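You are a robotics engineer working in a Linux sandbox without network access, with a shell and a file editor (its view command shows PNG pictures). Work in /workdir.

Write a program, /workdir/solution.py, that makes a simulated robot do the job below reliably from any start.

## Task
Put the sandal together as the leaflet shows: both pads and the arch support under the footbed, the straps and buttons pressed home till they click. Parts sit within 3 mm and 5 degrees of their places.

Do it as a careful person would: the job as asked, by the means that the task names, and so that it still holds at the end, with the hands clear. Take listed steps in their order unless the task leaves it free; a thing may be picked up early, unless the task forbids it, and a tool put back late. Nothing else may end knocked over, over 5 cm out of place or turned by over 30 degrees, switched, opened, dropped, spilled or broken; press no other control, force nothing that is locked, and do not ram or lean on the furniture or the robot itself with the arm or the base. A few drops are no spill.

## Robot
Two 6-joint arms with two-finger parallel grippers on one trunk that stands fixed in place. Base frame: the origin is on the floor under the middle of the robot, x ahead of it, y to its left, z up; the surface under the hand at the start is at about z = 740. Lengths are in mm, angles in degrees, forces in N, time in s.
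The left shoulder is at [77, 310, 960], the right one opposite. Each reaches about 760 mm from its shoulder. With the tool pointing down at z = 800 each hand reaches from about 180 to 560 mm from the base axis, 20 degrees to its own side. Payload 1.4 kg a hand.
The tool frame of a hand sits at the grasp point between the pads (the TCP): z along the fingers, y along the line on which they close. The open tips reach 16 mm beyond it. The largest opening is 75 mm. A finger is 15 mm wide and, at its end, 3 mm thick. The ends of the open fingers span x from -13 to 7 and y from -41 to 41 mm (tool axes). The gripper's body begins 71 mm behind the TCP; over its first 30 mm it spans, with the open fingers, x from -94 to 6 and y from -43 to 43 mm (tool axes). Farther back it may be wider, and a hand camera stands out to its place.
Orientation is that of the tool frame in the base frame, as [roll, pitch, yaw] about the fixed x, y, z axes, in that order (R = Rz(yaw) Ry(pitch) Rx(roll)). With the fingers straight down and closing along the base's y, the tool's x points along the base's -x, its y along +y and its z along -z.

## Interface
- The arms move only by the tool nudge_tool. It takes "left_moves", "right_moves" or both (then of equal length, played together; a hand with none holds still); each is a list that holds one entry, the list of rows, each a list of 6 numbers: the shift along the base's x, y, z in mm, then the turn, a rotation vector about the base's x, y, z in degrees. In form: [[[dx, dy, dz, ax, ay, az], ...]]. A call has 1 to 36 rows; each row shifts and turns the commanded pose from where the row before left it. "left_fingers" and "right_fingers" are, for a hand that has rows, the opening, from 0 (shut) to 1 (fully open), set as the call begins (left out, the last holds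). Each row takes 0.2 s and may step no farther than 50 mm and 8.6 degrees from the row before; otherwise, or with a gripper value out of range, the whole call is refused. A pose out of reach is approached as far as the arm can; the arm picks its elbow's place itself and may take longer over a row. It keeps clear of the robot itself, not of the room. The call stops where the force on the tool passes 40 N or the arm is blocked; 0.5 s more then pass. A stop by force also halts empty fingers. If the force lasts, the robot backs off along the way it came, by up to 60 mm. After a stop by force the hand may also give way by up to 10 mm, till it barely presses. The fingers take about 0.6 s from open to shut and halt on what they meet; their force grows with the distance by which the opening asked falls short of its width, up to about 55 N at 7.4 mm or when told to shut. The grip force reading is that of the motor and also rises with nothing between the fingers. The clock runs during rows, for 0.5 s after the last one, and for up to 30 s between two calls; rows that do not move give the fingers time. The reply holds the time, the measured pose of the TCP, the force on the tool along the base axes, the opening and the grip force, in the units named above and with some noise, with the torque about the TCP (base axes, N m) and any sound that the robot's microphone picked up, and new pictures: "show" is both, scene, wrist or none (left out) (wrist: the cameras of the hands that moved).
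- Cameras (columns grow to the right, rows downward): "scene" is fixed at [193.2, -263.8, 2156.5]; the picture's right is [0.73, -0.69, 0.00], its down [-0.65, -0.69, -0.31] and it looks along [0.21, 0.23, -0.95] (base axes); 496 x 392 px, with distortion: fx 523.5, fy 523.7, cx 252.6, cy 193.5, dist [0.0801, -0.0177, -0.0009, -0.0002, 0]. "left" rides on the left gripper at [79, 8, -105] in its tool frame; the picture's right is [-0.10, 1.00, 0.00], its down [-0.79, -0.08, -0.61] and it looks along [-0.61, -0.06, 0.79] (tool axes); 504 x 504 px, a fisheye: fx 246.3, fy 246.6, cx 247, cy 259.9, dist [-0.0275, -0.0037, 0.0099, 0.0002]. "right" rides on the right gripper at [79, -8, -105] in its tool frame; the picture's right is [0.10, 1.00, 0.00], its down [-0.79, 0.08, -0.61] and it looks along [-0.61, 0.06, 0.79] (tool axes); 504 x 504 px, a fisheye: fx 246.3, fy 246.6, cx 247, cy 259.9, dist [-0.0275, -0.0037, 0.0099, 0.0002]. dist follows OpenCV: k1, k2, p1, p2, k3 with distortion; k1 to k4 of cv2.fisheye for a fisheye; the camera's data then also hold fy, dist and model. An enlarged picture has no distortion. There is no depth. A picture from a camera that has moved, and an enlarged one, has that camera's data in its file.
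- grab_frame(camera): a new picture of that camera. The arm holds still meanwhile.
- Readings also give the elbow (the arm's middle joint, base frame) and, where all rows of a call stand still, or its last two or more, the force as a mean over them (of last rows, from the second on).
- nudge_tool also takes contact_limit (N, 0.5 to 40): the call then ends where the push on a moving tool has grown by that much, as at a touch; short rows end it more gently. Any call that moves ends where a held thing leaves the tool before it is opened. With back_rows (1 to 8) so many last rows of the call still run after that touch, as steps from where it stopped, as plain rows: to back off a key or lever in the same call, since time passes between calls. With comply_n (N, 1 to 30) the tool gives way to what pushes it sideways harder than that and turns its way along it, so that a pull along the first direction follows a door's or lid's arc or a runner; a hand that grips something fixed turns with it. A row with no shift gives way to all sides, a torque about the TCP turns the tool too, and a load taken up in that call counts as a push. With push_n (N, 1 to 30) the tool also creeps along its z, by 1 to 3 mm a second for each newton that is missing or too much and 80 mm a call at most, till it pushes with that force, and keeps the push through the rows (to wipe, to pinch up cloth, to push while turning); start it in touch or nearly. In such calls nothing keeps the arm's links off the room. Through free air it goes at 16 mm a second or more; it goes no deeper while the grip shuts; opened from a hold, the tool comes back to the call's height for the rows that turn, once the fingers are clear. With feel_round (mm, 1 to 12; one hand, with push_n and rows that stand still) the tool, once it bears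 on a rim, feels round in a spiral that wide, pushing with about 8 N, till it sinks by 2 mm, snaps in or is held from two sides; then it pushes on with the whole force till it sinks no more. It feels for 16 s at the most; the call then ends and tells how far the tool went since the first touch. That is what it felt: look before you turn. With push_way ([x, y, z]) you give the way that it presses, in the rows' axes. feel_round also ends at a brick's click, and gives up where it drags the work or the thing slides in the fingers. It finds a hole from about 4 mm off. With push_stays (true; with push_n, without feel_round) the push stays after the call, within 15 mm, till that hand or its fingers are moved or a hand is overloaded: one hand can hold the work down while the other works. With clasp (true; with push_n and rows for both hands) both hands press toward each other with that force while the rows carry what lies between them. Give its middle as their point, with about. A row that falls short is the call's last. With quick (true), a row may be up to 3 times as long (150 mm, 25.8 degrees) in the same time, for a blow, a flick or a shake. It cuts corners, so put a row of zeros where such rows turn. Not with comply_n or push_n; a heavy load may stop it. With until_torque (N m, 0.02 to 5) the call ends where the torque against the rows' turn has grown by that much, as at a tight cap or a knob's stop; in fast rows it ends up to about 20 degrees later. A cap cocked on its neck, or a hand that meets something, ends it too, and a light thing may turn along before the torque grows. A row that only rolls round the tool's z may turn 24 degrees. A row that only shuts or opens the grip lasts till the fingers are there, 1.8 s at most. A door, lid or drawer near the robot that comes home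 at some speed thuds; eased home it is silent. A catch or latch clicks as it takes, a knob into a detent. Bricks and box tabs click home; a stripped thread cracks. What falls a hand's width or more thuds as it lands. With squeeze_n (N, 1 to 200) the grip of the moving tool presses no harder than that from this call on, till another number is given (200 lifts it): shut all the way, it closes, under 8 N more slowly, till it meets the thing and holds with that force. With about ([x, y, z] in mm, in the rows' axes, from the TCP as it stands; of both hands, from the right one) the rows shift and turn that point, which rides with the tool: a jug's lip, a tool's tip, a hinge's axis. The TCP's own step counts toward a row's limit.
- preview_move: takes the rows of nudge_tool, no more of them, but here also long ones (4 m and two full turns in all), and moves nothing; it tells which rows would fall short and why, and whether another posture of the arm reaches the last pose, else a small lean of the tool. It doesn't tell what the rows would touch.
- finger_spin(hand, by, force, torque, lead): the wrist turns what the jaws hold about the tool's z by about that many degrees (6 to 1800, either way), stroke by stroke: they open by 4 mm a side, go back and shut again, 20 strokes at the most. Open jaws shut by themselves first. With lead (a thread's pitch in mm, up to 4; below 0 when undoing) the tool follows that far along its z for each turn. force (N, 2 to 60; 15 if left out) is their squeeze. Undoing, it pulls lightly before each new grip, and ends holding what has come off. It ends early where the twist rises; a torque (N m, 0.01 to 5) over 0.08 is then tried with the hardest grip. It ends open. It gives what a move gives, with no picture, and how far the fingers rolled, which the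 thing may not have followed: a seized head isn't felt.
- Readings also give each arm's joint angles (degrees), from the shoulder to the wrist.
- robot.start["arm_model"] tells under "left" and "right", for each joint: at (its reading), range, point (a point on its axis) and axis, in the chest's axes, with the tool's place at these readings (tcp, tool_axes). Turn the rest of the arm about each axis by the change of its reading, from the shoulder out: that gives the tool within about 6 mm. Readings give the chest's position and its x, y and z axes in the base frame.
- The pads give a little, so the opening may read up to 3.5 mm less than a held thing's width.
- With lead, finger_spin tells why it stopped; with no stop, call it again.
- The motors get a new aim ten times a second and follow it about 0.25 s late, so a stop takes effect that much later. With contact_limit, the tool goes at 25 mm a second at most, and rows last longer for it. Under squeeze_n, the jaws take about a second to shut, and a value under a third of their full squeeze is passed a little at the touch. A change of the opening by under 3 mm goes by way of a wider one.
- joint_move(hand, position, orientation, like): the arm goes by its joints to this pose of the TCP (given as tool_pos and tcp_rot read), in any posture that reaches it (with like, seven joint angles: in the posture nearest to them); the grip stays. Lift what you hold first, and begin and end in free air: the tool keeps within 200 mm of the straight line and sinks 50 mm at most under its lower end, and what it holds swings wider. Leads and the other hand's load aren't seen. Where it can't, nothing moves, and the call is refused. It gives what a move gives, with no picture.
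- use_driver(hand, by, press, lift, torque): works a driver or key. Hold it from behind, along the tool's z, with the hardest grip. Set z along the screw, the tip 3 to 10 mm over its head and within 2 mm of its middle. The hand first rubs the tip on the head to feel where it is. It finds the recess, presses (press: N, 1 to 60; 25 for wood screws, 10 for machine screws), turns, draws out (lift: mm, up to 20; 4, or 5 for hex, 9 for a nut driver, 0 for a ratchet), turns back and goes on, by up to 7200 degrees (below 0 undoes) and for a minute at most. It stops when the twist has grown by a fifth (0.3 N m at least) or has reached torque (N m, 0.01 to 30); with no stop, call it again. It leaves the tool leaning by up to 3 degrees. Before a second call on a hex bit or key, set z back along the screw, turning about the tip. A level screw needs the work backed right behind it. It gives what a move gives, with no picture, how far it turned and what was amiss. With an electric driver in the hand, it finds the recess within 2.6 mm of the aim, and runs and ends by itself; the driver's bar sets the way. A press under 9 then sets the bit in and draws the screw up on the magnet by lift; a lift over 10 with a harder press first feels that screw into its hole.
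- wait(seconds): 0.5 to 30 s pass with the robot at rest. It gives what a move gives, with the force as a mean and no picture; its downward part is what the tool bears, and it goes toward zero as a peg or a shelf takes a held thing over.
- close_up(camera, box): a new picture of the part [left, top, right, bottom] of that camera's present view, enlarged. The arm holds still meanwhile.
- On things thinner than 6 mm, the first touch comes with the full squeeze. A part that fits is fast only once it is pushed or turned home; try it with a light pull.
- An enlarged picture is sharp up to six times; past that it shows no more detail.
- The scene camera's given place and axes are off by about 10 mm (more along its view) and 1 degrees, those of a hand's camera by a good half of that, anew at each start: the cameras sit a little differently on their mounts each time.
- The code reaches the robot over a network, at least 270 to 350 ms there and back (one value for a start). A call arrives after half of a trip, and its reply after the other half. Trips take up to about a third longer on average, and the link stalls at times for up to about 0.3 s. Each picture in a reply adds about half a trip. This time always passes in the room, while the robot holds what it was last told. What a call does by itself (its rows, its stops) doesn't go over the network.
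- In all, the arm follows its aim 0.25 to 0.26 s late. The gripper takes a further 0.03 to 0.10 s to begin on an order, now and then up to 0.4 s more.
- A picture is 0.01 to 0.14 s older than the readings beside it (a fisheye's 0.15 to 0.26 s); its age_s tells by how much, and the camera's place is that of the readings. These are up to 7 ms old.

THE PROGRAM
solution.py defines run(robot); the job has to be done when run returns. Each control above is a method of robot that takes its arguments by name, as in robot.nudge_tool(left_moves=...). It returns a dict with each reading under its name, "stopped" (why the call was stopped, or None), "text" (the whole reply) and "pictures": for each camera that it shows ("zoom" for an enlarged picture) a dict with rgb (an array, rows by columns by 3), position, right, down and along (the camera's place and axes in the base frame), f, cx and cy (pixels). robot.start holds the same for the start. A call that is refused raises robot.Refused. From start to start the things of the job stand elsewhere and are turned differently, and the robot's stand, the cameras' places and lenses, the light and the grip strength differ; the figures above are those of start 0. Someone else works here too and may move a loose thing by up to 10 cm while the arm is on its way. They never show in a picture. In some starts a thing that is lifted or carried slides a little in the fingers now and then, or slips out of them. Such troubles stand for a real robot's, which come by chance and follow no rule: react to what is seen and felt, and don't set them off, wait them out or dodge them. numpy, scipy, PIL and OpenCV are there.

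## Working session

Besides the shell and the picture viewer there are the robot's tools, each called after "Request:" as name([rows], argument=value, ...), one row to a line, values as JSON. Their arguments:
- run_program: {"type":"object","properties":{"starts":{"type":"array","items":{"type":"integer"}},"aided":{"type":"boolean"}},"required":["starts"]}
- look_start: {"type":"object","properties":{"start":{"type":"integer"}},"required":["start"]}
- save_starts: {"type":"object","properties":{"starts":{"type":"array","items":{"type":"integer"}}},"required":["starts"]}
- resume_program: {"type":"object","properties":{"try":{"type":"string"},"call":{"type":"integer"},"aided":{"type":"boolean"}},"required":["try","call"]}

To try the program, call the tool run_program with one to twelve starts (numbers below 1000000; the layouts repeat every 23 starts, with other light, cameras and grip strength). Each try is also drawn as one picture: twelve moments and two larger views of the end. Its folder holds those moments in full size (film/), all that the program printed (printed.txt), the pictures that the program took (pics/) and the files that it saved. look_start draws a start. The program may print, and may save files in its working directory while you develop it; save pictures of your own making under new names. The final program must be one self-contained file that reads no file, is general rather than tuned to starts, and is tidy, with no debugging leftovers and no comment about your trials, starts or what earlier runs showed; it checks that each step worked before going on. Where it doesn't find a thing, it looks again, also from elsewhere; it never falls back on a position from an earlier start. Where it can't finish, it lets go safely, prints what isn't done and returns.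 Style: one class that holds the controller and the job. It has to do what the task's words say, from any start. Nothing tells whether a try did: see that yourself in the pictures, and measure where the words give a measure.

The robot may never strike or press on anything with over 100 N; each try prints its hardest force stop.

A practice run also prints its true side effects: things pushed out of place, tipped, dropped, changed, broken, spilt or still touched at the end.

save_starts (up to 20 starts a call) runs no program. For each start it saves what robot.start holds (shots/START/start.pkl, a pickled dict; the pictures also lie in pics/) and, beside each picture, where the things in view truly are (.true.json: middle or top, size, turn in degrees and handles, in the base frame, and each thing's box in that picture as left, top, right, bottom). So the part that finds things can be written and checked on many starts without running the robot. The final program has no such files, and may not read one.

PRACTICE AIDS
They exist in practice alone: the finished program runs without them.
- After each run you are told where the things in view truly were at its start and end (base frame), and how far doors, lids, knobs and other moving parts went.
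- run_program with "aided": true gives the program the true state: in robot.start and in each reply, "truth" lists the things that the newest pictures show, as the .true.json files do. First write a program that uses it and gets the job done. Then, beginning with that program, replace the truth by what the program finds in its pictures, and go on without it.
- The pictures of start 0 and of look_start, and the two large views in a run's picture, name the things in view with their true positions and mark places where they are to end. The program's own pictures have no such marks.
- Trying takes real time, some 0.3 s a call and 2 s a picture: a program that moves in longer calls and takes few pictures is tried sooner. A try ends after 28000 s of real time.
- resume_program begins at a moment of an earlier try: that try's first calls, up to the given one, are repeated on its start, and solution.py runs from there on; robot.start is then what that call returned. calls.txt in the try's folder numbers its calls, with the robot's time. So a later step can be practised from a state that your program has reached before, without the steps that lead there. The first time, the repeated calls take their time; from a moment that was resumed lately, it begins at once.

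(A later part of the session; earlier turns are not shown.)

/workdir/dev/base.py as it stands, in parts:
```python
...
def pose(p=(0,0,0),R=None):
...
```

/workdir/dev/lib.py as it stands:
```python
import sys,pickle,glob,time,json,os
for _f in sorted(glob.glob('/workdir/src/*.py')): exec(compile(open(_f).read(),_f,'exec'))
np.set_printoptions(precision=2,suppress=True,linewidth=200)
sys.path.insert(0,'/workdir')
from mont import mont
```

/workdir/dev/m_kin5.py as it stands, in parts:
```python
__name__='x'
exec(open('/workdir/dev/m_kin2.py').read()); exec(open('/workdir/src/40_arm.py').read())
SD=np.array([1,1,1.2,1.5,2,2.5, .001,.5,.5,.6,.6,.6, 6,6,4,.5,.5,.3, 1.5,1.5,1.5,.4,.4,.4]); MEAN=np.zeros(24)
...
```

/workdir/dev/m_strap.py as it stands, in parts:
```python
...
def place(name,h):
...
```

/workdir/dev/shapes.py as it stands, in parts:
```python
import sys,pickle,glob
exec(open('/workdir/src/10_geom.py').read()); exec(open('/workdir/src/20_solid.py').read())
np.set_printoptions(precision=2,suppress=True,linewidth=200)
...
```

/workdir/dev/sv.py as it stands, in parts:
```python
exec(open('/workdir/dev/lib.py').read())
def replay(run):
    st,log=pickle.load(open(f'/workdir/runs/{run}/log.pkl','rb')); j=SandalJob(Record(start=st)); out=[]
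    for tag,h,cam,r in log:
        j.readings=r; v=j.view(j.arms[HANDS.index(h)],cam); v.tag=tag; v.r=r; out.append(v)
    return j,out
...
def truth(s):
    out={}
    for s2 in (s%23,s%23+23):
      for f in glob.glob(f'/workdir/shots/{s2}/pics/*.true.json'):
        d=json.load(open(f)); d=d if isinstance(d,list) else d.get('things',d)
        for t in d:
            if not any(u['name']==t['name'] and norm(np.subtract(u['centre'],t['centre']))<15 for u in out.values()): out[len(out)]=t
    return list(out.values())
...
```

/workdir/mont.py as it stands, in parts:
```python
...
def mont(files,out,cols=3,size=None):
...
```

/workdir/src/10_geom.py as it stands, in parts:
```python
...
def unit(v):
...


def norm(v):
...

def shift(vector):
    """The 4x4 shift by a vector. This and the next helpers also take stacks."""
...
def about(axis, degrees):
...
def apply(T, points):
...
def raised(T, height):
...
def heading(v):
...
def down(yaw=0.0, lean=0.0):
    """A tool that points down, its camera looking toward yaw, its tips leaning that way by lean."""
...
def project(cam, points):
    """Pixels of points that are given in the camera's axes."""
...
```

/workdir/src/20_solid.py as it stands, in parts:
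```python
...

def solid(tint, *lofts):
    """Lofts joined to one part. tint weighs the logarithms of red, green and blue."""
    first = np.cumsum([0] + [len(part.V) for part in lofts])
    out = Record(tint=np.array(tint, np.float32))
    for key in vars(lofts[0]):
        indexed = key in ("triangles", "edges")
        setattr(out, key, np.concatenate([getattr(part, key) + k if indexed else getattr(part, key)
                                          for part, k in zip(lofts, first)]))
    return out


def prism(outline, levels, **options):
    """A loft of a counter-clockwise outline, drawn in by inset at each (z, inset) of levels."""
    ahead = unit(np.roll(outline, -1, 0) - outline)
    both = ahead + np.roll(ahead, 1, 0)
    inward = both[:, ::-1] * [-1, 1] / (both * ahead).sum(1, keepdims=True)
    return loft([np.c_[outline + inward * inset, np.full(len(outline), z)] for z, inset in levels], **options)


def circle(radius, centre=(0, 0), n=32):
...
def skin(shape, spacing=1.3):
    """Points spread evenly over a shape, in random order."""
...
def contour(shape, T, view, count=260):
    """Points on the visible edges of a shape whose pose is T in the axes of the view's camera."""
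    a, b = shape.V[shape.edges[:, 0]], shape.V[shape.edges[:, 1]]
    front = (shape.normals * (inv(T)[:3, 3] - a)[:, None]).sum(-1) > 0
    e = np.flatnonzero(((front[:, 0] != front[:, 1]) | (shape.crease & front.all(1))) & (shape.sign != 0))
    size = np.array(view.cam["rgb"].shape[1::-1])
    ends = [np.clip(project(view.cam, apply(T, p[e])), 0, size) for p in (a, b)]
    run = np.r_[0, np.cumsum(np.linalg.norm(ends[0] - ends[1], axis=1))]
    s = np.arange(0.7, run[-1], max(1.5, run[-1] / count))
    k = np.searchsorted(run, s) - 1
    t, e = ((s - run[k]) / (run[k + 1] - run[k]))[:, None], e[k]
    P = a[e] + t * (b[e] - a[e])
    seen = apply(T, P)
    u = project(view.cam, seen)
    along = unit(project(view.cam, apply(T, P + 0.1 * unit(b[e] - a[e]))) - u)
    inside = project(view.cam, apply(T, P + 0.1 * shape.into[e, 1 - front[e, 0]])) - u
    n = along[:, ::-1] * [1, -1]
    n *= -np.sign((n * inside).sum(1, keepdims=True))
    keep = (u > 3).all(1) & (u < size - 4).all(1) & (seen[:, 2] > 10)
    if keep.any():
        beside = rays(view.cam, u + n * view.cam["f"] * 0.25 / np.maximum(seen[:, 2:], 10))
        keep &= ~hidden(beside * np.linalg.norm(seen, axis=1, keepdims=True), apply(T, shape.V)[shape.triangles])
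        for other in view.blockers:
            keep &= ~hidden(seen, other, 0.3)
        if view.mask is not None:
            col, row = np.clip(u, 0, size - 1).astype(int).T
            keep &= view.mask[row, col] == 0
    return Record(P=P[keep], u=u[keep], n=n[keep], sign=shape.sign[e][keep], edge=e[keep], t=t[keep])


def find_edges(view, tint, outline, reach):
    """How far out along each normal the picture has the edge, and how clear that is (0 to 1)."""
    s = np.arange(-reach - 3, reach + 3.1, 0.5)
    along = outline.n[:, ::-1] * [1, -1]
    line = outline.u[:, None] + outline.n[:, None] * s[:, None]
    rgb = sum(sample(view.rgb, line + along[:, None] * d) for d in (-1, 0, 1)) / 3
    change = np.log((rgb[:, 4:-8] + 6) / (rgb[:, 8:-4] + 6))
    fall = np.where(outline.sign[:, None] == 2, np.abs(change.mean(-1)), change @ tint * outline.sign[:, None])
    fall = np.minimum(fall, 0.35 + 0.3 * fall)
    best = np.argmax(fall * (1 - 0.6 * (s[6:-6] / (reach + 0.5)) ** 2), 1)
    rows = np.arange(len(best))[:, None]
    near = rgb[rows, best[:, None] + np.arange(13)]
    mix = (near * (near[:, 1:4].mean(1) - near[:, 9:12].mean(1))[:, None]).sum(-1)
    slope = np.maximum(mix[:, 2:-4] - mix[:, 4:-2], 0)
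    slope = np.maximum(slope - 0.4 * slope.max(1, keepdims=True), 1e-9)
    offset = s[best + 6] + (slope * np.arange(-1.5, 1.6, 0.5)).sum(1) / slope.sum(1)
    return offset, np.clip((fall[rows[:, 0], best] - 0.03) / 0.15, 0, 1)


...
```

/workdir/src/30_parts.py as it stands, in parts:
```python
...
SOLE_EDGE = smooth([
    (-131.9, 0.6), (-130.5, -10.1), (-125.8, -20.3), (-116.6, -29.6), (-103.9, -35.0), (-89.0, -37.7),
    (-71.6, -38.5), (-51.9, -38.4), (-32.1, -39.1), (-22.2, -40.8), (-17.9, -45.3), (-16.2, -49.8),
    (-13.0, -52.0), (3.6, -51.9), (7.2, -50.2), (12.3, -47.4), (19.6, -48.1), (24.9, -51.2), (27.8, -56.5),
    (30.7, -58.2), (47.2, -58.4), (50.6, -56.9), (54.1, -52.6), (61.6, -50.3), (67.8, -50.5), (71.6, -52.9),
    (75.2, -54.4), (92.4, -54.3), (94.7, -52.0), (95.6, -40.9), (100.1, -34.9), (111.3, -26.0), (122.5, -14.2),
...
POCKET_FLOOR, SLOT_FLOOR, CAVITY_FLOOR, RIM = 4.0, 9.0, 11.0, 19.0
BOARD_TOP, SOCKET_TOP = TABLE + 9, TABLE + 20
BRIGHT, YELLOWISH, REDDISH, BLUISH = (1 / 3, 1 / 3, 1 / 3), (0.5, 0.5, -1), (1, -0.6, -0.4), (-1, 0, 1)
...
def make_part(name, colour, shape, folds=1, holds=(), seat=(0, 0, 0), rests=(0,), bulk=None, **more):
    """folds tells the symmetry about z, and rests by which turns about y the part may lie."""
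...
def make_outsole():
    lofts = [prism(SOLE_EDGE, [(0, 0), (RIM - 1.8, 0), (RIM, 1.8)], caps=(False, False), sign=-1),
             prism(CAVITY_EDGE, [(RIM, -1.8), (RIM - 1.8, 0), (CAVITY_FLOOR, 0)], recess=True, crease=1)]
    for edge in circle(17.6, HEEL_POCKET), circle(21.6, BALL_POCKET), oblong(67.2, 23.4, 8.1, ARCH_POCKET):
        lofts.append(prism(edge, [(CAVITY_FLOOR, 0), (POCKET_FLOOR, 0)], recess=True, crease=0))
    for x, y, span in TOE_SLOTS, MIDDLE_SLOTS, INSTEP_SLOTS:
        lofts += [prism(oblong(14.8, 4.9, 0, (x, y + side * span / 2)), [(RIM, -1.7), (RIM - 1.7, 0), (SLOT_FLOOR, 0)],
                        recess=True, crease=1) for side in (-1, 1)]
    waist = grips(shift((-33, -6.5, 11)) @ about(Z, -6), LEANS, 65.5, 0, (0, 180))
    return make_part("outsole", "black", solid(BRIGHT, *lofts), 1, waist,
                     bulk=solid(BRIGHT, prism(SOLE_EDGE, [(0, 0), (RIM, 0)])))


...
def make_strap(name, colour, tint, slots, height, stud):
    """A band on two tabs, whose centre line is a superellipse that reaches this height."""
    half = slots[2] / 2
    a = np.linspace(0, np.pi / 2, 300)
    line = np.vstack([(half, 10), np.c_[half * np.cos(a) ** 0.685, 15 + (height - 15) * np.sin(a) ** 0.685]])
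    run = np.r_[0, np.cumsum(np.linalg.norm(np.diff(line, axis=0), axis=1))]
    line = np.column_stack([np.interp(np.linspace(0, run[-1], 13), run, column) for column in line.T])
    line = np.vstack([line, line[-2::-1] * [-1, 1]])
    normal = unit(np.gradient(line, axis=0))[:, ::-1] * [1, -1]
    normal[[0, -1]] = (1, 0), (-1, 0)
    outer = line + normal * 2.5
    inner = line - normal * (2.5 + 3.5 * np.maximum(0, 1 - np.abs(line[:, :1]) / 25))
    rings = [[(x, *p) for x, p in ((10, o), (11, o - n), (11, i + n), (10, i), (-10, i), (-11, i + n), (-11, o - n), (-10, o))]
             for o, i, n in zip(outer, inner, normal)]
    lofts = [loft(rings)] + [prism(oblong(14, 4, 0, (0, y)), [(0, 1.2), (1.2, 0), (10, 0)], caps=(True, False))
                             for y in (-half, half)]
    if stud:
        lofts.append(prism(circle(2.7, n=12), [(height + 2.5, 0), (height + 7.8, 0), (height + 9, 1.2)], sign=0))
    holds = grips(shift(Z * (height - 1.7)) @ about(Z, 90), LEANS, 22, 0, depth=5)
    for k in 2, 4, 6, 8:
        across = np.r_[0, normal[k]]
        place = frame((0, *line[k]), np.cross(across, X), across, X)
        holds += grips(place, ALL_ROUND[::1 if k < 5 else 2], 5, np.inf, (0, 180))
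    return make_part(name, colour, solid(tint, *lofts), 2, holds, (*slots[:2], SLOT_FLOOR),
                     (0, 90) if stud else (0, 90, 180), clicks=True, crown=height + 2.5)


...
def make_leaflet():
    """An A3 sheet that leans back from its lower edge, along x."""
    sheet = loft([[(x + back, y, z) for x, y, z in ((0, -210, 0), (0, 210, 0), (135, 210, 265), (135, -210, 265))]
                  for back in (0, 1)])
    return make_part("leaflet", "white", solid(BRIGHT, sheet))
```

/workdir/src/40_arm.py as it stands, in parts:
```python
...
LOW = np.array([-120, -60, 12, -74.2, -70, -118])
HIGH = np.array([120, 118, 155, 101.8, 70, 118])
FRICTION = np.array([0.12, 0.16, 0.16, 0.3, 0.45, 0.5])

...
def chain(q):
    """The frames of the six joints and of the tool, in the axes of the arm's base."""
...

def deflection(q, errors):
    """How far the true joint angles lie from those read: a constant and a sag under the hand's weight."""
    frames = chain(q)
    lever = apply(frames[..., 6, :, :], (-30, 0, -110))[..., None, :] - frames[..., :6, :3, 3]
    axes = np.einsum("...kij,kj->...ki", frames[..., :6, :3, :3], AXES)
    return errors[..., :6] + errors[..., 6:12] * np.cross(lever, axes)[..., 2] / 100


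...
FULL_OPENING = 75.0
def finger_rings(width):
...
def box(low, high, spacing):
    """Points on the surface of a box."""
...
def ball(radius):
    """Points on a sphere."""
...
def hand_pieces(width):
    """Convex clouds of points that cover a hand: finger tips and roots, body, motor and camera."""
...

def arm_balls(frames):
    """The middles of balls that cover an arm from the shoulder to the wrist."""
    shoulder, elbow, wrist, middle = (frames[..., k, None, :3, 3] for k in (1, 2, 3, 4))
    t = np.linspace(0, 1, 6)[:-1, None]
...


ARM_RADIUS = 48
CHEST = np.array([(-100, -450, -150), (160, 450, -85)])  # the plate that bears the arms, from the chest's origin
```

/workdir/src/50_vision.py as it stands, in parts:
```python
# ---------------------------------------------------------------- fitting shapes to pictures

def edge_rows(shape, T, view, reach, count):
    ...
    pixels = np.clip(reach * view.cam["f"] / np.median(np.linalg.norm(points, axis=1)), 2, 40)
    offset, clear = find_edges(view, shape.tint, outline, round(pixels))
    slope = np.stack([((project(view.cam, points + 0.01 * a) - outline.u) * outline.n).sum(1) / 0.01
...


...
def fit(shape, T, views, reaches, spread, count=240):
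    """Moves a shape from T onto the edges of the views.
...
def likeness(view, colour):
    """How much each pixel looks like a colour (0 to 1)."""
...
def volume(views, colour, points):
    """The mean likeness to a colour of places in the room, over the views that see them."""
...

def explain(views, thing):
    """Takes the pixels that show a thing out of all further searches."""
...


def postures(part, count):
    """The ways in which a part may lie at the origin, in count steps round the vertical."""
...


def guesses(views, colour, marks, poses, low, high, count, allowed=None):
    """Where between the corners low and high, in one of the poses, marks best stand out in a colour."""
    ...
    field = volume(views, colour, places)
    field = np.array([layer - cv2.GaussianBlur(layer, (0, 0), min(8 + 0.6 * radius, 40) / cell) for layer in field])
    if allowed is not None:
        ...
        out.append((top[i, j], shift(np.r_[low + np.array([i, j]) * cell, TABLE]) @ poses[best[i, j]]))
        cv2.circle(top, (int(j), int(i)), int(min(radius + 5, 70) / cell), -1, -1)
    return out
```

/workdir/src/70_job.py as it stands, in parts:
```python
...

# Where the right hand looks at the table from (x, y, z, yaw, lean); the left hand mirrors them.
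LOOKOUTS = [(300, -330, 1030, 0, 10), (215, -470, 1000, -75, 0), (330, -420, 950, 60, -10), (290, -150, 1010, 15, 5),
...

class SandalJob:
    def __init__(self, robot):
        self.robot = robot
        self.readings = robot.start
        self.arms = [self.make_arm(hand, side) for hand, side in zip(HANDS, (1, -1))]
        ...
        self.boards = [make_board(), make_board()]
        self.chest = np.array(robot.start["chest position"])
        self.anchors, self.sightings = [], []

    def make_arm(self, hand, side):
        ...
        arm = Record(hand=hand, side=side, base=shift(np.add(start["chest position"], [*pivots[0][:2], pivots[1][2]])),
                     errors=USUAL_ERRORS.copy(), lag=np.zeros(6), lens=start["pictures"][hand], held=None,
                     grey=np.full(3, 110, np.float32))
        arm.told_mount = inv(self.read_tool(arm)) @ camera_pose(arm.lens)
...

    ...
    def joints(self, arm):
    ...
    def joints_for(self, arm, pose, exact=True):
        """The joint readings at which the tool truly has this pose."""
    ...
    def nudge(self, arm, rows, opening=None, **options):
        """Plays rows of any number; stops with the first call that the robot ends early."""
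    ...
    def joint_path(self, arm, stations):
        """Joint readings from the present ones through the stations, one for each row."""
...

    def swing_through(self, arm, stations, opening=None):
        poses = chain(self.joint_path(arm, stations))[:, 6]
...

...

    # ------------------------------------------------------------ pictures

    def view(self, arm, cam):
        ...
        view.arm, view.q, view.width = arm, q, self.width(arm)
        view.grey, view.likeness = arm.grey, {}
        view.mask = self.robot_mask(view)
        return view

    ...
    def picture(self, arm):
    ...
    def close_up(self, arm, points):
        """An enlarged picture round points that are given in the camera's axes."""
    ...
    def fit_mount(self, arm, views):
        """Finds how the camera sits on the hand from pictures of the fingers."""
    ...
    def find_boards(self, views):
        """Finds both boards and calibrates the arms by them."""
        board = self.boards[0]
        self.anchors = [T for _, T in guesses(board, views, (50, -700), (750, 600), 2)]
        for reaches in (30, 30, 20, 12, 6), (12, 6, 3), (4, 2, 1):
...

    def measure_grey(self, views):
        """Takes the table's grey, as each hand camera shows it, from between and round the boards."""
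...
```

```bash
cd /workdir && df -h . | tail -1 && python3 - <<'E'
p='src/20_solid.py'; s=open(p).read()
i=s.index('def solid('); k=s.index('def prism(')
s=s[:i]+'''def joined(shapes):
    first = np.cumsum([0] + [len(shape.V) for shape in shapes])
    return Record(**{key: np.concatenate([getattr(shape, key) + k if key in ("triangles", "edges") else getattr(shape, key)
                                          for shape, k in zip(shapes, first)]) for key in vars(shapes[0])})


def solid(tint, *lofts):
    """Lofts joined to a shape of one tint, which weighs the logarithms of red, green and blue."""
    shape = joined(lofts)
    shape.tint = np.tile(np.float32(tint), (len(shape.edges), 1))
    return shape


def placed(T, shape):
    R = T[:3, :3].T
    return Record(**{**vars(shape), "V": apply(T, shape.V), "normals": shape.normals @ R, "into": shape.into @ R})


'''+s[k:]
s=s.replace("sign=shape.sign[e][keep], edge=e[keep], t=t[keep])","sign=shape.sign[e][keep], tint=shape.tint[e][keep])")
s=s.replace("def find_edges(view, tint, outline, reach):","def find_edges(view, outline, reach):")
s=s.replace("    fall = np.where(outline.sign[:, None] == 2, np.abs(change.mean(-1)), change @ tint * outline.sign[:, None])","    fall, sign = (change * outline.tint[:, None]).sum(-1), outline.sign[:, None]\n    fall = np.where(sign == 2, np.abs(change.mean(-1)), fall * sign)")
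open(p,'w').write(s)

p='src/50_vision.py'; s=open(p).read()
s=s.replace("find_edges(view, shape.tint, outline, round(pixels))","find_edges(view, outline, round(pixels))")
i=s.index('def explain('); k=s.index('def postures(')
s=s[:i]+'''def explain(views, part):
    """Takes the pixels that show a part out of all further searches."""
    for view in views:
        col, row = np.clip(project(view.cam, apply(inv(view.pose) @ part.pose, part.skin)), 0, 503).astype(int).T
        cover = np.zeros_like(view.mask)
        cover[row, col] = 1
        alike = np.minimum(1, 3 * likeness(view, part.colour))
        view.unexplained = view.unexplained * (1 - cv2.dilate(cover, np.ones((7, 7))) * alike)


'''+s[k:]
open(p,'w').write(s)

p='src/30_parts.py'; s=open(p).read()
s=s.replace('''                     bulk=solid(BRIGHT, prism(SOLE_EDGE, [(0, 0), (RIM, 0)])))''','''                     bulk=joined([prism(SOLE_EDGE, [(0, 0), (CAVITY_FLOOR, 0)]), *lofts[:2]]))''')
s=s.replace('''    if stud:
        lofts.append(prism(circle(2.7, n=12), [(height + 2.5, 0), (height + 7.8, 0), (height + 9, 1.2)], sign=0))
''','''    shape = solid(tint, *lofts)
    if stud:
        post = prism(circle(2.7, n=12), [(height + 2.5, 0), (height + 7.8, 0), (height + 9, 1.2)])
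        shape = joined([shape, solid(YELLOWISH, post)])
''').replace("make_part(name, colour, solid(tint, *lofts), 2, holds, (*slots","make_part(name, colour, shape, 2, holds, (*slots")
s=s.replace('''    return make_part("leaflet", "white", solid(BRIGHT, sheet))''','''    side = np.linspace((5, 200, 6), (75, 200, 143), 8)
    return make_part("leaflet", "white", solid(BRIGHT, sheet),
                     border=np.vstack([np.linspace(side[0] * [1, -1, 1], side[0], 40), side, side * [1, -1, 1]]))''')
open(p,'w').write(s)

p='src/40_arm.py'; s=open(p).read()
s=s.replace("FRICTION = np.array([0.12, 0.16, 0.16, 0.3, 0.45, 0.5])","FRICTION = np.array([0.12, 0.28, 0.28, 0.42, 0.36, 0.4])")
s=s.replace('''def deflection(''','''def strain(q):
    """A cost that grows toward the joints' limits and is infinite past them."""
    spare = np.minimum(q - LOW, HIGH - q)
    return np.where(spare.min(-1) > 1, (np.maximum(0, 1 - spare / [15, 15, 25, 15, 15, 20]) ** 2).sum(-1) * 6, np.inf)


def deflection(''')
s=s.replace('''def arm_balls(''','''def hand_points():
    """Points on a shut hand, and which way each goes as it opens."""
    rings = finger_rings(0)[0]
    between = [(rings[k] + rings[k + 1]) / 2 for k in range(2, 8)]
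    flanks = [(rings[k, [0, 1]] + rings[k, [3, 2]]) / 2 for k in range(3, 9)]
    finger = np.vstack([*rings, *between, *flanks, box((-96, 0, -56), (9, 27, -54), 22)[::2]])
    body = np.vstack([box((-94, -45, -95), (8, 45, -62), 24), *hand_pieces(0)[-2:]])
    return np.vstack([finger, finger * [1, -1, 1], body]), np.repeat([Y, -Y, 0 * Y], [len(finger)] * 2 + [len(body)], 0) / 2


def arm_balls(''')
s=s.replace("ARM_RADIUS = 48\n","HAND, OPENS = hand_points()\nARM_RADIUS = 48\n")
open(p,'w').write(s.rstrip()+'\n\n\n')

open('src/60_room.py','w').write('''# ---------------------------------------------------------------- free space, as a map of heights

CELL, MAP_CORNER, MAP_SIZE = 2.0, np.array([-150.0, -900.0]), np.array([560, 860])
MARGINS = np.float32([1, 3, 6, 12, 24, 44])


def cells(points):
    index = np.clip((points[..., :2] - MAP_CORNER) / CELL + 0.5, 0, MAP_SIZE - 1).astype(np.int32)
    return index[..., 0], index[..., 1]


def area(points):
    """The map's cells within the convex hull of points."""
    corners = cv2.convexHull(np.column_stack(cells(points)[::-1]))
    return cv2.fillConvexPoly(np.zeros(MAP_SIZE, np.uint8), corners, 1) > 0


def distance_to(region):
    return cv2.distanceTransform(np.uint8(~region), cv2.DIST_L2, 5) * CELL


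def swell(heights):
    """The heights with all things grown sideways by each of the margins."""
    layers = [heights]
    for radius in np.diff(np.ceil(MARGINS / CELL), prepend=0).astype(int):
        layers.append(cv2.dilate(layers[-1], cv2.getStructuringElement(cv2.MORPH_ELLIPSE, (2 * radius + 1,) * 2)))
    return np.stack(layers[1:], -1)


def clearance(room, points):
    """How far points keep from all things in a swollen map, up to the last margin."""
    return np.minimum(np.float32(points[..., 2:]) - room[cells(points)], MARGINS).max(-1)


def crowding(room, poses, openings):
    """A cost for how near a hand in these poses comes to things; its tips may come nearest."""
    wanted = np.clip(3 + 0.2 * (16 - HAND[:, 2]), 0, 16)
    costs = [np.zeros(0)]
    for first in range(0, len(poses), 1000):
        some = slice(first, first + 1000)
        lack = (1 - clearance(room, apply(poses[some], HAND + OPENS * openings[some, None, None])) / wanted).max(-1)
        costs.append(np.where(lack < 0.85, 12 * np.maximum(lack, 0) ** 2, np.inf))
    return np.concatenate(costs)


''')

p='src/70_job.py'; s=open(p).read()
i=s.index('# Where the right hand looks'); k=s.index('class SandalJob')
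s=s[:i]+'''# Where the right hand looks at the table from (x, y, z, pitch away from the robot, yaw); the left hand mirrors them.
LOOKOUTS = [(230, -300, 1010, -5, 0), (270, -270, 970, 0, -70), (320, -290, 940, -5, 65), (540, -300, 1090, 35, 60),
            (520, -110, 1090, 35, -60), (290, -130, 1010, 5, 15), (300, -230, 900, -10, -15)]
RISES = [(0, 0), (50, 0), (110, 20), (190, 60)]  # up and toward the shoulder, at either end of a way


'''+s[k:]
s=s.replace('''        self.chest = np.array''','''        self.leaflet = make_leaflet()
        self.parts = [self.outsole] + self.steps
        self.sockets = np.zeros((0, 3))
        self.chest = np.array''')
i=s.index('    def swing_through('); k=s.index('    # ------------------------------------------------------------ pictures')
s=s[:i]+'''    def lifted(self, arm, q, up, back):
        tool = self.tool(arm, q)
        inward = unit((arm.base - tool)[:3, 3] * [1, 1, 0])
        return np.clip(self.joints_for(arm, shift(Z * up + inward * back) @ tool), LOW + 1, HIGH - 1) if up else q

    def route(self, arm, goal):
        """Stations of a short way to the joint readings goal that keeps clear of everything."""
        start, room = self.joints(arm), self.room(arm)
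        points = HAND + OPENS * FULL_OPENING * 0.6
        if arm.held:
            points = np.vstack([points, apply(inv(arm.grip), arm.held.skin[:100])])
        firsts, lasts = ([self.lifted(arm, q, *rise) for rise in RISES] for q in (start, goal))
        routes = np.array([[start, a, b, c, goal] for a in firsts for c in lasts
                           for b in ((a + c) / 2, self.lookout(arm, 0), np.r_[(a + c)[0] / 2, self.lookout(arm, 0)[1:]])])
        tools = self.tool(arm, np.linspace(routes[:, :-1], routes[:, 1:], 10, axis=2))
        steps = gap(tools[:, :, 1:], tools[:, :, :-1])
        length = np.linalg.norm(steps * [1, 1, 1, 2, 2, 2], axis=-1)
        lack = MARGINS[-1] - clearance(room, apply(tools[:, :, 1:], points)).min(-1)
        return routes[(length * (1 + (np.minimum(lack, 70) / 16) ** 4)).sum((1, 2)).argmin(), 1:]

    def travel(self, arm, goal, opening=None):
        """Takes a hand to the joint readings goal, the other one waiting out of its way."""
        for other in self.arms:
            if other is not arm and not other.parked:
                self.park(other)
        arm.parked = False
        poses = chain(self.joint_path(arm, self.route(arm, goal)))[:, 6]
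        return self.nudge(arm, np.vstack([gap(poses[1:], poses[:-1]), np.zeros(6)]), opening)

    def park(self, arm):
        poses = chain(self.joint_path(arm, self.route(arm, self.lookout(arm, 0))))[:, 6]
        arm.parked = self.nudge(arm, gap(poses[1:], poses[:-1]))

    def lookout(self, arm, k):
        x, y, z, pitch, yaw = LOOKOUTS[k]
        return self.joints_for(arm, shift((x, -y * arm.side, z)) @ about(Y, -pitch) @ down(-yaw * arm.side))

    # ------------------------------------------------------------ free space

    def standing(self, without=()):
        """The parts whose places are known and that no hand holds."""
        away = [*without, *(arm.held for arm in self.arms)]
        return [part for part in self.parts if part.pose is not None and not any(part is other for other in away)]

    def table_top(self):
        """The cells that are surely on the table: those between the things that lie on it."""
        return area(np.vstack([apply(thing.pose, thing.skin[:400]) for thing in self.boards + self.standing()]))

    def ground(self):
        """The heights of all that stays in place. Far from the known table there may be walls."""
        heights = np.full(MAP_SIZE, TABLE, np.float32)
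        if self.leaflet.pose is not None:
            shoulders = area(np.array([(0, -330), (0, 330), (200, 330), (200, -330)]))
            known = area(np.argwhere(self.table_top() | shoulders)[::20] * CELL + MAP_CORNER)
            heights += np.maximum(0, distance_to(known) - 70) ** 2 / 25
            for board in self.boards:
                heights[area(apply(board.pose, board.shape.V))] = BOARD_TOP
            heights[cells(self.sockets)] = SOCKET_TOP
            np.maximum.at(heights, cells(apply(self.leaflet.pose, self.leaflet.skin)), apply(self.leaflet.pose, self.leaflet.skin)[:, 2])
        heights[area(self.chest + box(*CHEST, 1000))] = self.chest[2] + CHEST[1, 2]
        return heights

    def room(self, arm, without=()):
        """What a hand has to keep clear of."""
        heights = self.ground()
        for part in self.standing(without):
            points = apply(part.pose, part.skin)
            np.maximum.at(heights, cells(points), points[:, 2])
        for other in self.arms:
            if other is not arm:
                heights[area(apply(self.tool(other, self.lookout(other, 0)), HAND))] = 1300
        return swell(heights)

    def vantage(self, point, size, earlier=()):
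        """A hand and its joint readings for a good look at a point, from elsewhere than the earlier views."""
        best = (np.inf, None, None)
        pitch, yaw, distance = (a.ravel() for a in np.meshgrid([-20, 0, 15, 30, 45], range(-90, 91, 30), [0, 50, 110, 200]))
        distance = distance + max(210, 2.2 * size)
        for arm in self.arms:
            turns = about(Z, heading(point - arm.base[:3, 3])) @ about(Y, -pitch) @ about(Z, yaw) @ down()
            poses = shift(point) @ turns @ shift(-apply(arm.mount, np.outer(distance, (0, -0.3, 0.95))))
            q = self.joints_for(arm, poses)
            toward = unit((poses @ arm.mount)[:, :3, 3] - point)
            free = clearance(self.room(arm), apply(poses, HAND + OPENS * FULL_OPENING)).min(-1)
            cost = strain(q) + (44 - free) ** 2 / 100 + distance / 50 + 10 * (1 - toward[:, 2]) + arm.parked
            for view in earlier:
                cost += 8 * np.exp(-(np.linalg.norm(toward - unit(view.pose[:3, 3] - point), axis=1) / 0.6) ** 2)
            if cost.min() < best[0] and not arm.held:
                best = (cost.min(), arm, q[cost.argmin()])
        return best[1:]

'''+s[k:]
s=s.replace("held=None,\n","held=None, grip=None, parked=False,\n")
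s=s.replace("view.grey, view.likeness = arm.grey, {}\n","view.grey, view.likeness, view.unexplained = arm.grey, {}, np.float32(1)\n")
s=s.replace("self.anchors = [T for _, T in guesses(board, views, (50, -700), (750, 600), 2)]",
 '''self.anchors = [T for _, T in guesses(views, "green", board.skin[:90], postures(board, 48), (50, -700), (750, 600), 2, 100)]''')
s=s.rstrip()+'''

    # ------------------------------------------------------------ finding the parts

    def look_round(self, calibrating=False):
        """Pictures of the whole table from the lookouts of both hands."""
        views = []
        for arm in self.arms:
            own = []
            for k in range(len(LOOKOUTS)):
                self.travel(arm, self.lookout(arm, k), FULL_OPENING)
                own.append(self.picture(arm))
            if calibrating:
                fingers = [self.close_up(arm, apply(inv(arm.mount), finger_rings(FULL_OPENING)[:, :6].reshape(-1, 3)))]
                self.travel(arm, self.lookout(arm, 0), 20)
                fingers.append(self.close_up(arm, apply(inv(arm.mount), finger_rings(20)[:, :7].reshape(-1, 3))))
                self.fit_mount(arm, own[-3:] + fingers)
            views += own
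        return views

    def find_leaflet(self, views):
        right, left = sorted((board.pose[:3, 3] for board in self.boards), key=lambda middle: middle[1])
        facing = heading(left - right) - 90
        middle = ((left + right) / 2 + about(Z, facing)[:3, 0] * 200)[:2]
        (_, T), = guesses(views, "white", self.leaflet.border, about(Z, facing + np.arange(-45, 46, 3.0)), middle - 300, middle + 300, 1)
        self.leaflet.pose = fit(self.leaflet.shape, T, views, (20, 12, 6, 4), (30, 30, 5, 0.3, 1, 10), 80).pose

    def before_leaflet(self, places):
        x, y, z = apply(inv(self.leaflet.pose), places.reshape(-1, 3)).T
        return ((np.abs(y) > 220) | (x < z * 0.5 - 3)).reshape(places.shape[:-1])

    def find_parts(self, views):
        middles = np.array([board.pose[:2, 3] for board in self.boards])
        for part in sorted(self.parts, key=lambda part: -part.radius):
            poses = raised(postures(part, 48 if part.radius > 30 else 1), 4)
            options = [(score, fit(part.shape, T, views, (10, 7, 5, 3, 2), (8, 12), 60)) for score, T in
                       guesses(views, part.colour, part.skin[:90], poses, middles.min(0) - 280, middles.max(0) + 280, 3, allowed=self.before_leaflet)]
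            score, found = max(options, key=lambda option: option[0] * option[1].share)
            part.pose = found.pose
            explain(views, part)
            print(part.name, apply(part.pose, part.middle).round(), round(score, 2), round(found.share, 2))

    def find_sockets(self, views):
        places = np.vstack([apply(board.pose, box((-140, -140, 20), (140, 140, 20), CELL * 0.7)) for board in self.boards])
        self.sockets = places[volume(views, "tan", places.reshape(-1, 201, 3)).ravel() > 0.4]

    def survey(self):
        views = self.look_round(True)
        self.find_boards(views)
        self.measure_grey(views)
        self.find_leaflet(views)
        self.find_parts(views)
        self.find_sockets(views)

    def inspect(self, part):
        views = []
        for _ in range(2):
            arm, q = self.vantage(apply(part.pose, part.middle), part.radius, views)
            self.travel(arm, q, FULL_OPENING)
            views.append(self.close_up(arm, apply(inv(self.tool(arm) @ arm.mount), apply(part.pose, part.middle) + ball(part.radius + 10))))
        return views
'''
open(p,'w').write(s)
p='src/50_vision.py'; s=open(p).read()
s=s.replace("def guesses(views, colour, marks, poses, low, high, count, allowed=None):","def guesses(views, colour, marks, poses, low, high, count, surround=40, allowed=None):")
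s=s.replace("min(8 + 0.6 * radius, 40) / cell","min(8 + 0.6 * radius, surround) / cell").replace("int(min(radius + 5, 70) / cell)","int(min(radius + 5, 2 * surround) / cell)")
open(p,'w').write(s)
E
cat > dev/hook.py <<'E'
# dev harness: logs views and states
exec(open('/workdir/dev/lib.py').read())
import copy,traceback
def snap(j):
    return dict(arms=[dict(errors=a.errors,mount=a.mount,grey=a.grey,grip=a.grip,held=a.held and a.held.name,parked=a.parked) for a in j.arms],
      parts=[{k:v for k,v in vars(p).items() if k in('pose','seated','on_sole')} for p in j.parts+j.boards+[j.leaflet]],sockets=j.sockets,
      readings={k:v for k,v in j.readings.items() if k not in('pictures','truth')})
def restore(j,s):
    for a,d in zip(j.arms,s['arms']): vars(a).update(d); a.held=next((p for p in j.parts if p.name==d['held']),None)
    for p,d in zip(j.parts+j.boards+[j.leaflet],s['parts']): vars(p).update(d)
    j.sockets=s['sockets']; j.readings=s['readings']
class Dev(SandalJob):
    def __init__(s,robot): s.log=[]; s.tag=''; s.npic=0; super().__init__(robot)
    def view(s,arm,cam):
        v=super().view(arm,cam); c={k:x for k,x in cam.items() if k!='rgb'}
        s.log.append(dict(kind='view',hand=arm.hand,cam=c,n=s.npic,state=snap(s),by=[f.name for f in traceback.extract_stack()[-5:-1]],tag=s.tag)); s.npic+=1; return v
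    def note(s,kind,**k): s.log.append(dict(kind=kind,state=snap(s),**k))
    def dump(s): pickle.dump((s.robot.start,s.log),open('log.pkl','wb'))
def load(run):
    d=glob.glob(f'/workdir/runs/{run}')[0]; st,log=pickle.load(open(d+'/log.pkl','rb')); j=SandalJob(Record(start=st))
    files=[f for f in sorted(glob.glob(d+'/pics/*.png'),key=lambda f:int(os.path.basename(f).split('_')[0])) if not os.path.basename(f).startswith('000_')]
    for e in log:
        if e['kind']=='view': e['file']=files[e['n']-sum(x['kind']=='view' for x in log)]
    return j,log
def getview(j,e,state=None):
    restore(j,state or e['state']); j.readings=e['state']['readings']
    return j.view(j.arms[HANDS.index(e['hand'])],dict(e['cam'],rgb=cv2.imread(e['file'])[:,:,::-1].copy()))
def bgr(v,g=1.3): return np.clip(v.cam['rgb'][:,:,::-1]*float(g),0,255).astype('uint8').copy()
def dots(a,v,P,col=(0,255,0),r=14):
    for u in project(v.cam,apply(inv(v.pose),P)):
        if np.abs(u).max()<2000: cv2.circle(a,(int(u[0]*16+.5),int(u[1]*16+.5)),r,col,-1,cv2.LINE_AA,4)
    return a
def outline(a,v,shape,T,col=(255,0,255),n=150,r=16):
    P=contour(shape,inv(v.pose)@T,v,n).P
    return dots(a,v,apply(T,P),col,r) if len(P) else a
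def truth(s):
    out=[]
    for s2 in (s%23,s%23+23):
      for f in glob.glob(f'/workdir/shots/{s2}/pics/*.true.json'):
        for t in json.load(open(f))['things']:
            if not any(u['name']==t['name'] and norm(np.subtract(u['centre'],t['centre']))<15 for u in out): out.append(t)
    return out
def gauge(j,tr):
    A=[];B=[]
    for b in j.boards:
        t=min([t for t in tr if 'board' in t['name']],key=lambda t:norm(t['centre']-b.pose[:3,3])); A.append(t['centre'][:2]+[740]); B.append(b.pose[:3,3])
    A=np.array(A);B=np.array(B); W=shift(B.mean(0))@about(Z,heading(B[1]-B[0])-heading(A[1]-A[0]))@shift(-A.mean(0))
    for t in tr: t['c']=apply(W,t['centre']); t['y']=t['yaw']+heading(W[:3,0])
    return W
def match(part,tr):
    return min([t for t in tr if part.name.split()[0] in t['name'] and 'board' not in t['name']],key=lambda t:norm(t['c']-apply(part.pose,part.middle)))
E
cat > solution.py <<'E'
exec(open('/workdir/dev/hook.py').read())
def run(robot):
    j=Dev(robot); p=print
    globals()['print']=lambda *a:None
    try:
        j.survey(); j.note('survey')
        for part in j.parts:
            j.tag=part.name; j.inspect(part)
        for a in j.arms: j.park(a)
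    finally: j.dump()
E
cat > dev/t1.py <<'E'
exec(open('/workdir/dev/hook.py').read())
j=SandalJob(Record(start=pickle.load(open('/workdir/shots/0/start.pkl','rb'))))
print(len(HAND))
for a in j.arms:
  for k in range(len(LOOKOUTS)):
    q=j.lookout(a,k); P=apply(j.tool(a,q),HAND+OPENS*75); print(q,strain(q).round(1),P.min(0).round(),P.max(0).round(),(j.tool(a,q)@a.mount)[:3,3].round())
t=time.time(); r=j.route(a,j.lookout(a,3)); print(r,time.time()-t)
E
OMP_NUM_THREADS=1 python3 dev/t1.py
```

```text
/dev/vda        252G  2.7G   79G   4% /
256
[ -0.05  -7.37  92.69 100.43   0.01  -0.05] 5.0 [136. 236. 994.] [ 332.  365. 1178.] [ 160.  308. 1121.]
[  2.83  -9.53 102.5   87.62   0.15 -67.17] 0.0 [206. 164. 954.] [ 363.  382. 1140.] [ 235.  198. 1075.]
[-9.59  8.11 92.61 84.81  0.82 55.45] 0.0 [263. 176. 921.] [ 424.  394. 1111.] [ 303.  365. 1047.]
[-5.34 25.14 42.   77.75 -3.17 55.6 ] 0.0 [ 414.  185. 1056.] [ 593.  401. 1266.] [ 453.  373. 1157.]
[-21.41  28.29  36.73  81.61 -11.81 -78.  ] 0.0 [ 394.    9. 1056.] [ 573.  225. 1266.] [ 422.   45. 1149.]
[-34.82   8.98  74.2   93.03  -2.33 -19.75] 1.0 [174.  43. 993.] [ 394.  195. 1186.] [ 207.  158. 1108.]
[-10.68  16.18  94.17  80.18   2.11 -25.49] 0.0 [215. 165. 882.] [ 417.  317. 1067.] [ 241.  217. 1017.]
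[ -0.05  -7.37  92.69 100.43   0.01  -0.05] 5.0 [ 136. -364.  994.] [ 332. -235. 1178.] [ 160. -308. 1121.]
[ -2.83  -9.66 102.6   87.65  -0.15  67.17] 0.0 [ 206. -382.  954.] [ 363. -164. 1140.] [ 235. -198. 1075.]
[  9.57   8.22  92.49  84.82  -0.82 -55.48] 0.0 [ 263. -394.  921.] [ 424. -176. 1111.] [ 303. -365. 1047.]
[  5.32  25.3   41.68  77.9    3.16 -55.61] 0.0 [ 414. -401. 1056.] [ 593. -185. 1266.] [ 453. -373. 1157.]
[21.42 28.11 37.09 81.43 11.81 78.01] 0.0 [ 394. -225. 1056.] [ 573.   -9. 1266.] [ 422.  -45. 1149.]
[34.75  8.96 74.22 93.02  2.33 19.68] 1.0 [ 174. -195.  993.] [ 394.  -43. 1186.] [ 207. -158. 1108.]
[10.62 16.14 94.22 80.17 -2.1  25.43] 0.0 [ 215. -317.  882.] [ 417. -165. 1067.] [ 241. -217. 1017.]
[[ 19.61  18.39  74.27  86.89  -0.38  19.01]
 [ 12.46  21.84  57.98  82.4    1.39 -18.3 ]
 [  5.32  25.3   41.68  77.9    3.16 -55.61]
 [  5.32  25.3   41.68  77.9    3.16 -55.61]] 1.798962116241455
```

```bash
cd /workdir && sed -i 's/LOOKOUTS = \[(230, -300, 1010, -5, 0)/LOOKOUTS = [(240, -300, 1010, 3, 0)/' src/70_job.py && cat > dev/t1.py <<'E'
exec(open('/workdir/dev/hook.py').read())
j=SandalJob(Record(start=pickle.load(open('/workdir/shots/0/start.pkl','rb'))))
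a=j.arms[1]
import cProfile,pstats
j.route(a,j.lookout(a,3))
cProfile.run('j.route(a,j.lookout(a,3))','/tmp/p'); pstats.Stats('/tmp/p').sort_stats('tottime').print_stats(7)
E
OMP_NUM_THREADS=1 python3 dev/t1.py | tail -14 | cut -c1-150
```

```text
   Ordered by: internal time
   List reduced from 164 to 7 due to restriction <7>

   ncalls  tottime  percall  cumtime  percall filename:lineno(function)
        1    0.119    0.119    0.167    0.167 /workdir/src/60_room.py:30(clearance)
       18    0.032    0.002    0.032    0.002 {method 'reduce' of 'numpy.ufunc' objects}
        6    0.022    0.004    0.022    0.004 {dilate}
      515    0.014    0.000    0.024    0.000 /workdir/src/10_geom.py:33(turn)
       93    0.014    0.000    0.014    0.000 /workdir/src/10_geom.py:51(apply)
       60    0.008    0.000    0.038    0.001 /workdir/src/40_arm.py:15(chain)
```

```bash
cd /workdir && python3 - <<'E'
p='src/60_room.py'; s=open(p).read()
s=s.replace("    return np.stack(layers[1:], -1)\n","    return layers[1:]\n")
s=s.replace("    return np.minimum(np.float32(points[..., 2:]) - room[cells(points)], MARGINS).max(-1)\n",
"""    index, z = np.ravel_multi_index(cells(points), MAP_SIZE), np.float32(points[..., 2])
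    return np.max([np.minimum(z - layer.take(index), margin) for layer, margin in zip(room, MARGINS)], 0)
""")
open(p,'w').write(s)
E
OMP_NUM_THREADS=1 python3 dev/t1.py | grep -E "seconds|clearance"; sed -i '1i import os; os.environ["OMP_NUM_THREADS"]=os.environ["OPENBLAS_NUM_THREADS"]="1"' dev/lib.py
```

```text
         29267 function calls in 0.181 seconds
        1    0.012    0.012    0.044    0.044 /workdir/src/60_room.py:30(clearance)
```

Request:
run_program(starts=[115,116])

```text
start 115: the program ran to its end; ended at 240 s after 80 calls; force stops 0; side effects: none; picture: runs/012_start115/film.png
truly, at the start (base frame, mm): sandal outsole middle [620.0, -55.0, 749.0], turned -93.0 degrees; heel pad middle [669.0, 268.0, 756.0], turned -96.0 degrees; ball pad middle [475.0, 54.0, 747.0], turned -180.0 degrees; arch support middle [499.0, 393.0, 756.0], turned -149.0 degrees; footbed middle [591.0, 300.0, 758.0], turned -93.0 degrees; instep strap middle [492.0, -323.0, 792.0], turned -166.0 degrees; middle strap middle [475.0, -85.0, 776.0], turned 164.0 degrees; toe strap middle [695.0, -385.0, 766.0], turned -178.0 degrees; strap button middle [483.0, -243.0, 755.0], turned 9.0 degrees; strap button middle [458.0, -178.0, 746.0], turned -131.0 degrees; strap board middle [530.0, -357.0, 750.0], turned -92.0 degrees; footbed board middle [536.0, 305.0, 744.0], turned -95.0 degrees
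truly, at the end (base frame, mm): sandal outsole middle [620.0, -55.0, 749.0], turned -93.0 degrees; heel pad middle [669.0, 268.0, 756.0], turned -96.0 degrees; ball pad middle [475.0, 54.0, 747.0], turned -180.0 degrees; arch support middle [499.0, 393.0, 756.0], turned -149.0 degrees; footbed middle [591.0, 300.0, 758.0], turned -93.0 degrees; instep strap middle [492.0, -323.0, 792.0], turned -166.0 degrees; middle strap middle [475.0, -85.0, 776.0], turned 164.0 degrees; toe strap middle [695.0, -385.0, 766.0], turned -178.0 degrees; strap button middle [483.0, -243.0, 755.0], turned 9.0 degrees; strap button middle [458.0, -178.0, 746.0], turned -131.0 degrees; strap board middle [530.0, -357.0, 750.0], turned -92.0 degrees; footbed board middle [536.0, 305.0, 744.0], turned -95.0 degrees

start 116: the program ran to its end; ended at 220 s after 80 calls; force stops 0; side effects: none; picture: runs/012_start116/film.png
truly, at the start (base frame, mm): sandal outsole middle [542.0, -188.0, 749.0], turned -102.0 degrees; heel pad middle [270.0, -112.0, 747.0], turned -152.0 degrees; ball pad middle [319.0, 10.0, 756.0], turned -40.0 degrees; arch support middle [404.0, -99.0, 747.0], turned 15.0 degrees; footbed middle [368.0, 226.0, 758.0], turned -5.0 degrees; instep strap middle [442.0, -660.0, 757.0], turned 118.0 degrees; middle strap middle [367.0, -549.0, 785.0], turned -2.0 degrees; toe strap middle [293.0, -242.0, 766.0], turned 137.0 degrees; strap button middle [262.0, -544.0, 755.0], turned 29.0 degrees; strap button middle [221.0, -572.0, 746.0], turned -179.0 degrees; strap board middle [395.0, -517.0, 750.0], turned -88.0 degrees; footbed board middle [444.0, 126.0, 744.0], turned -84.0 degrees
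truly, at the end (base frame, mm): sandal outsole middle [542.0, -188.0, 749.0], turned -102.0 degrees; heel pad middle [270.0, -112.0, 747.0], turned -152.0 degrees; ball pad middle [319.0, 10.0, 756.0], turned -40.0 degrees; arch support middle [404.0, -99.0, 747.0], turned 15.0 degrees; footbed middle [368.0, 226.0, 758.0], turned -5.0 degrees; instep strap middle [442.0, -660.0, 757.0], turned 118.0 degrees; middle strap middle [367.0, -549.0, 785.0], turned -2.0 degrees; toe strap middle [293.0, -242.0, 766.0], turned 137.0 degrees; strap button middle [262.0, -544.0, 755.0], turned 29.0 degrees; strap button middle [221.0, -572.0, 746.0], turned -179.0 degrees; strap board middle [395.0, -517.0, 750.0], turned -88.0 degrees; footbed board middle [444.0, 126.0, 744.0], turned -84.0 degrees
```

```bash
cd /workdir && cat > dev/t_insp.py <<'E'
exec(open('/workdir/dev/hook.py').read())
ims=[]
for run in sys.argv[1:]:
    j,log=load(run)
    for e in log:
        if e['kind']=='view' and e['tag']:
            v=getview(j,e); p=next(p for p in j.parts if p.name==e['tag']); ims.append(outline(bgr(v),v,p.shape,p.pose,n=60,r=40))
mont(ims,'/workdir/pics/a.png',10,190)
E
python3 dev/t_insp.py 012_start115 012_start116
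```

```text
(no output)
```

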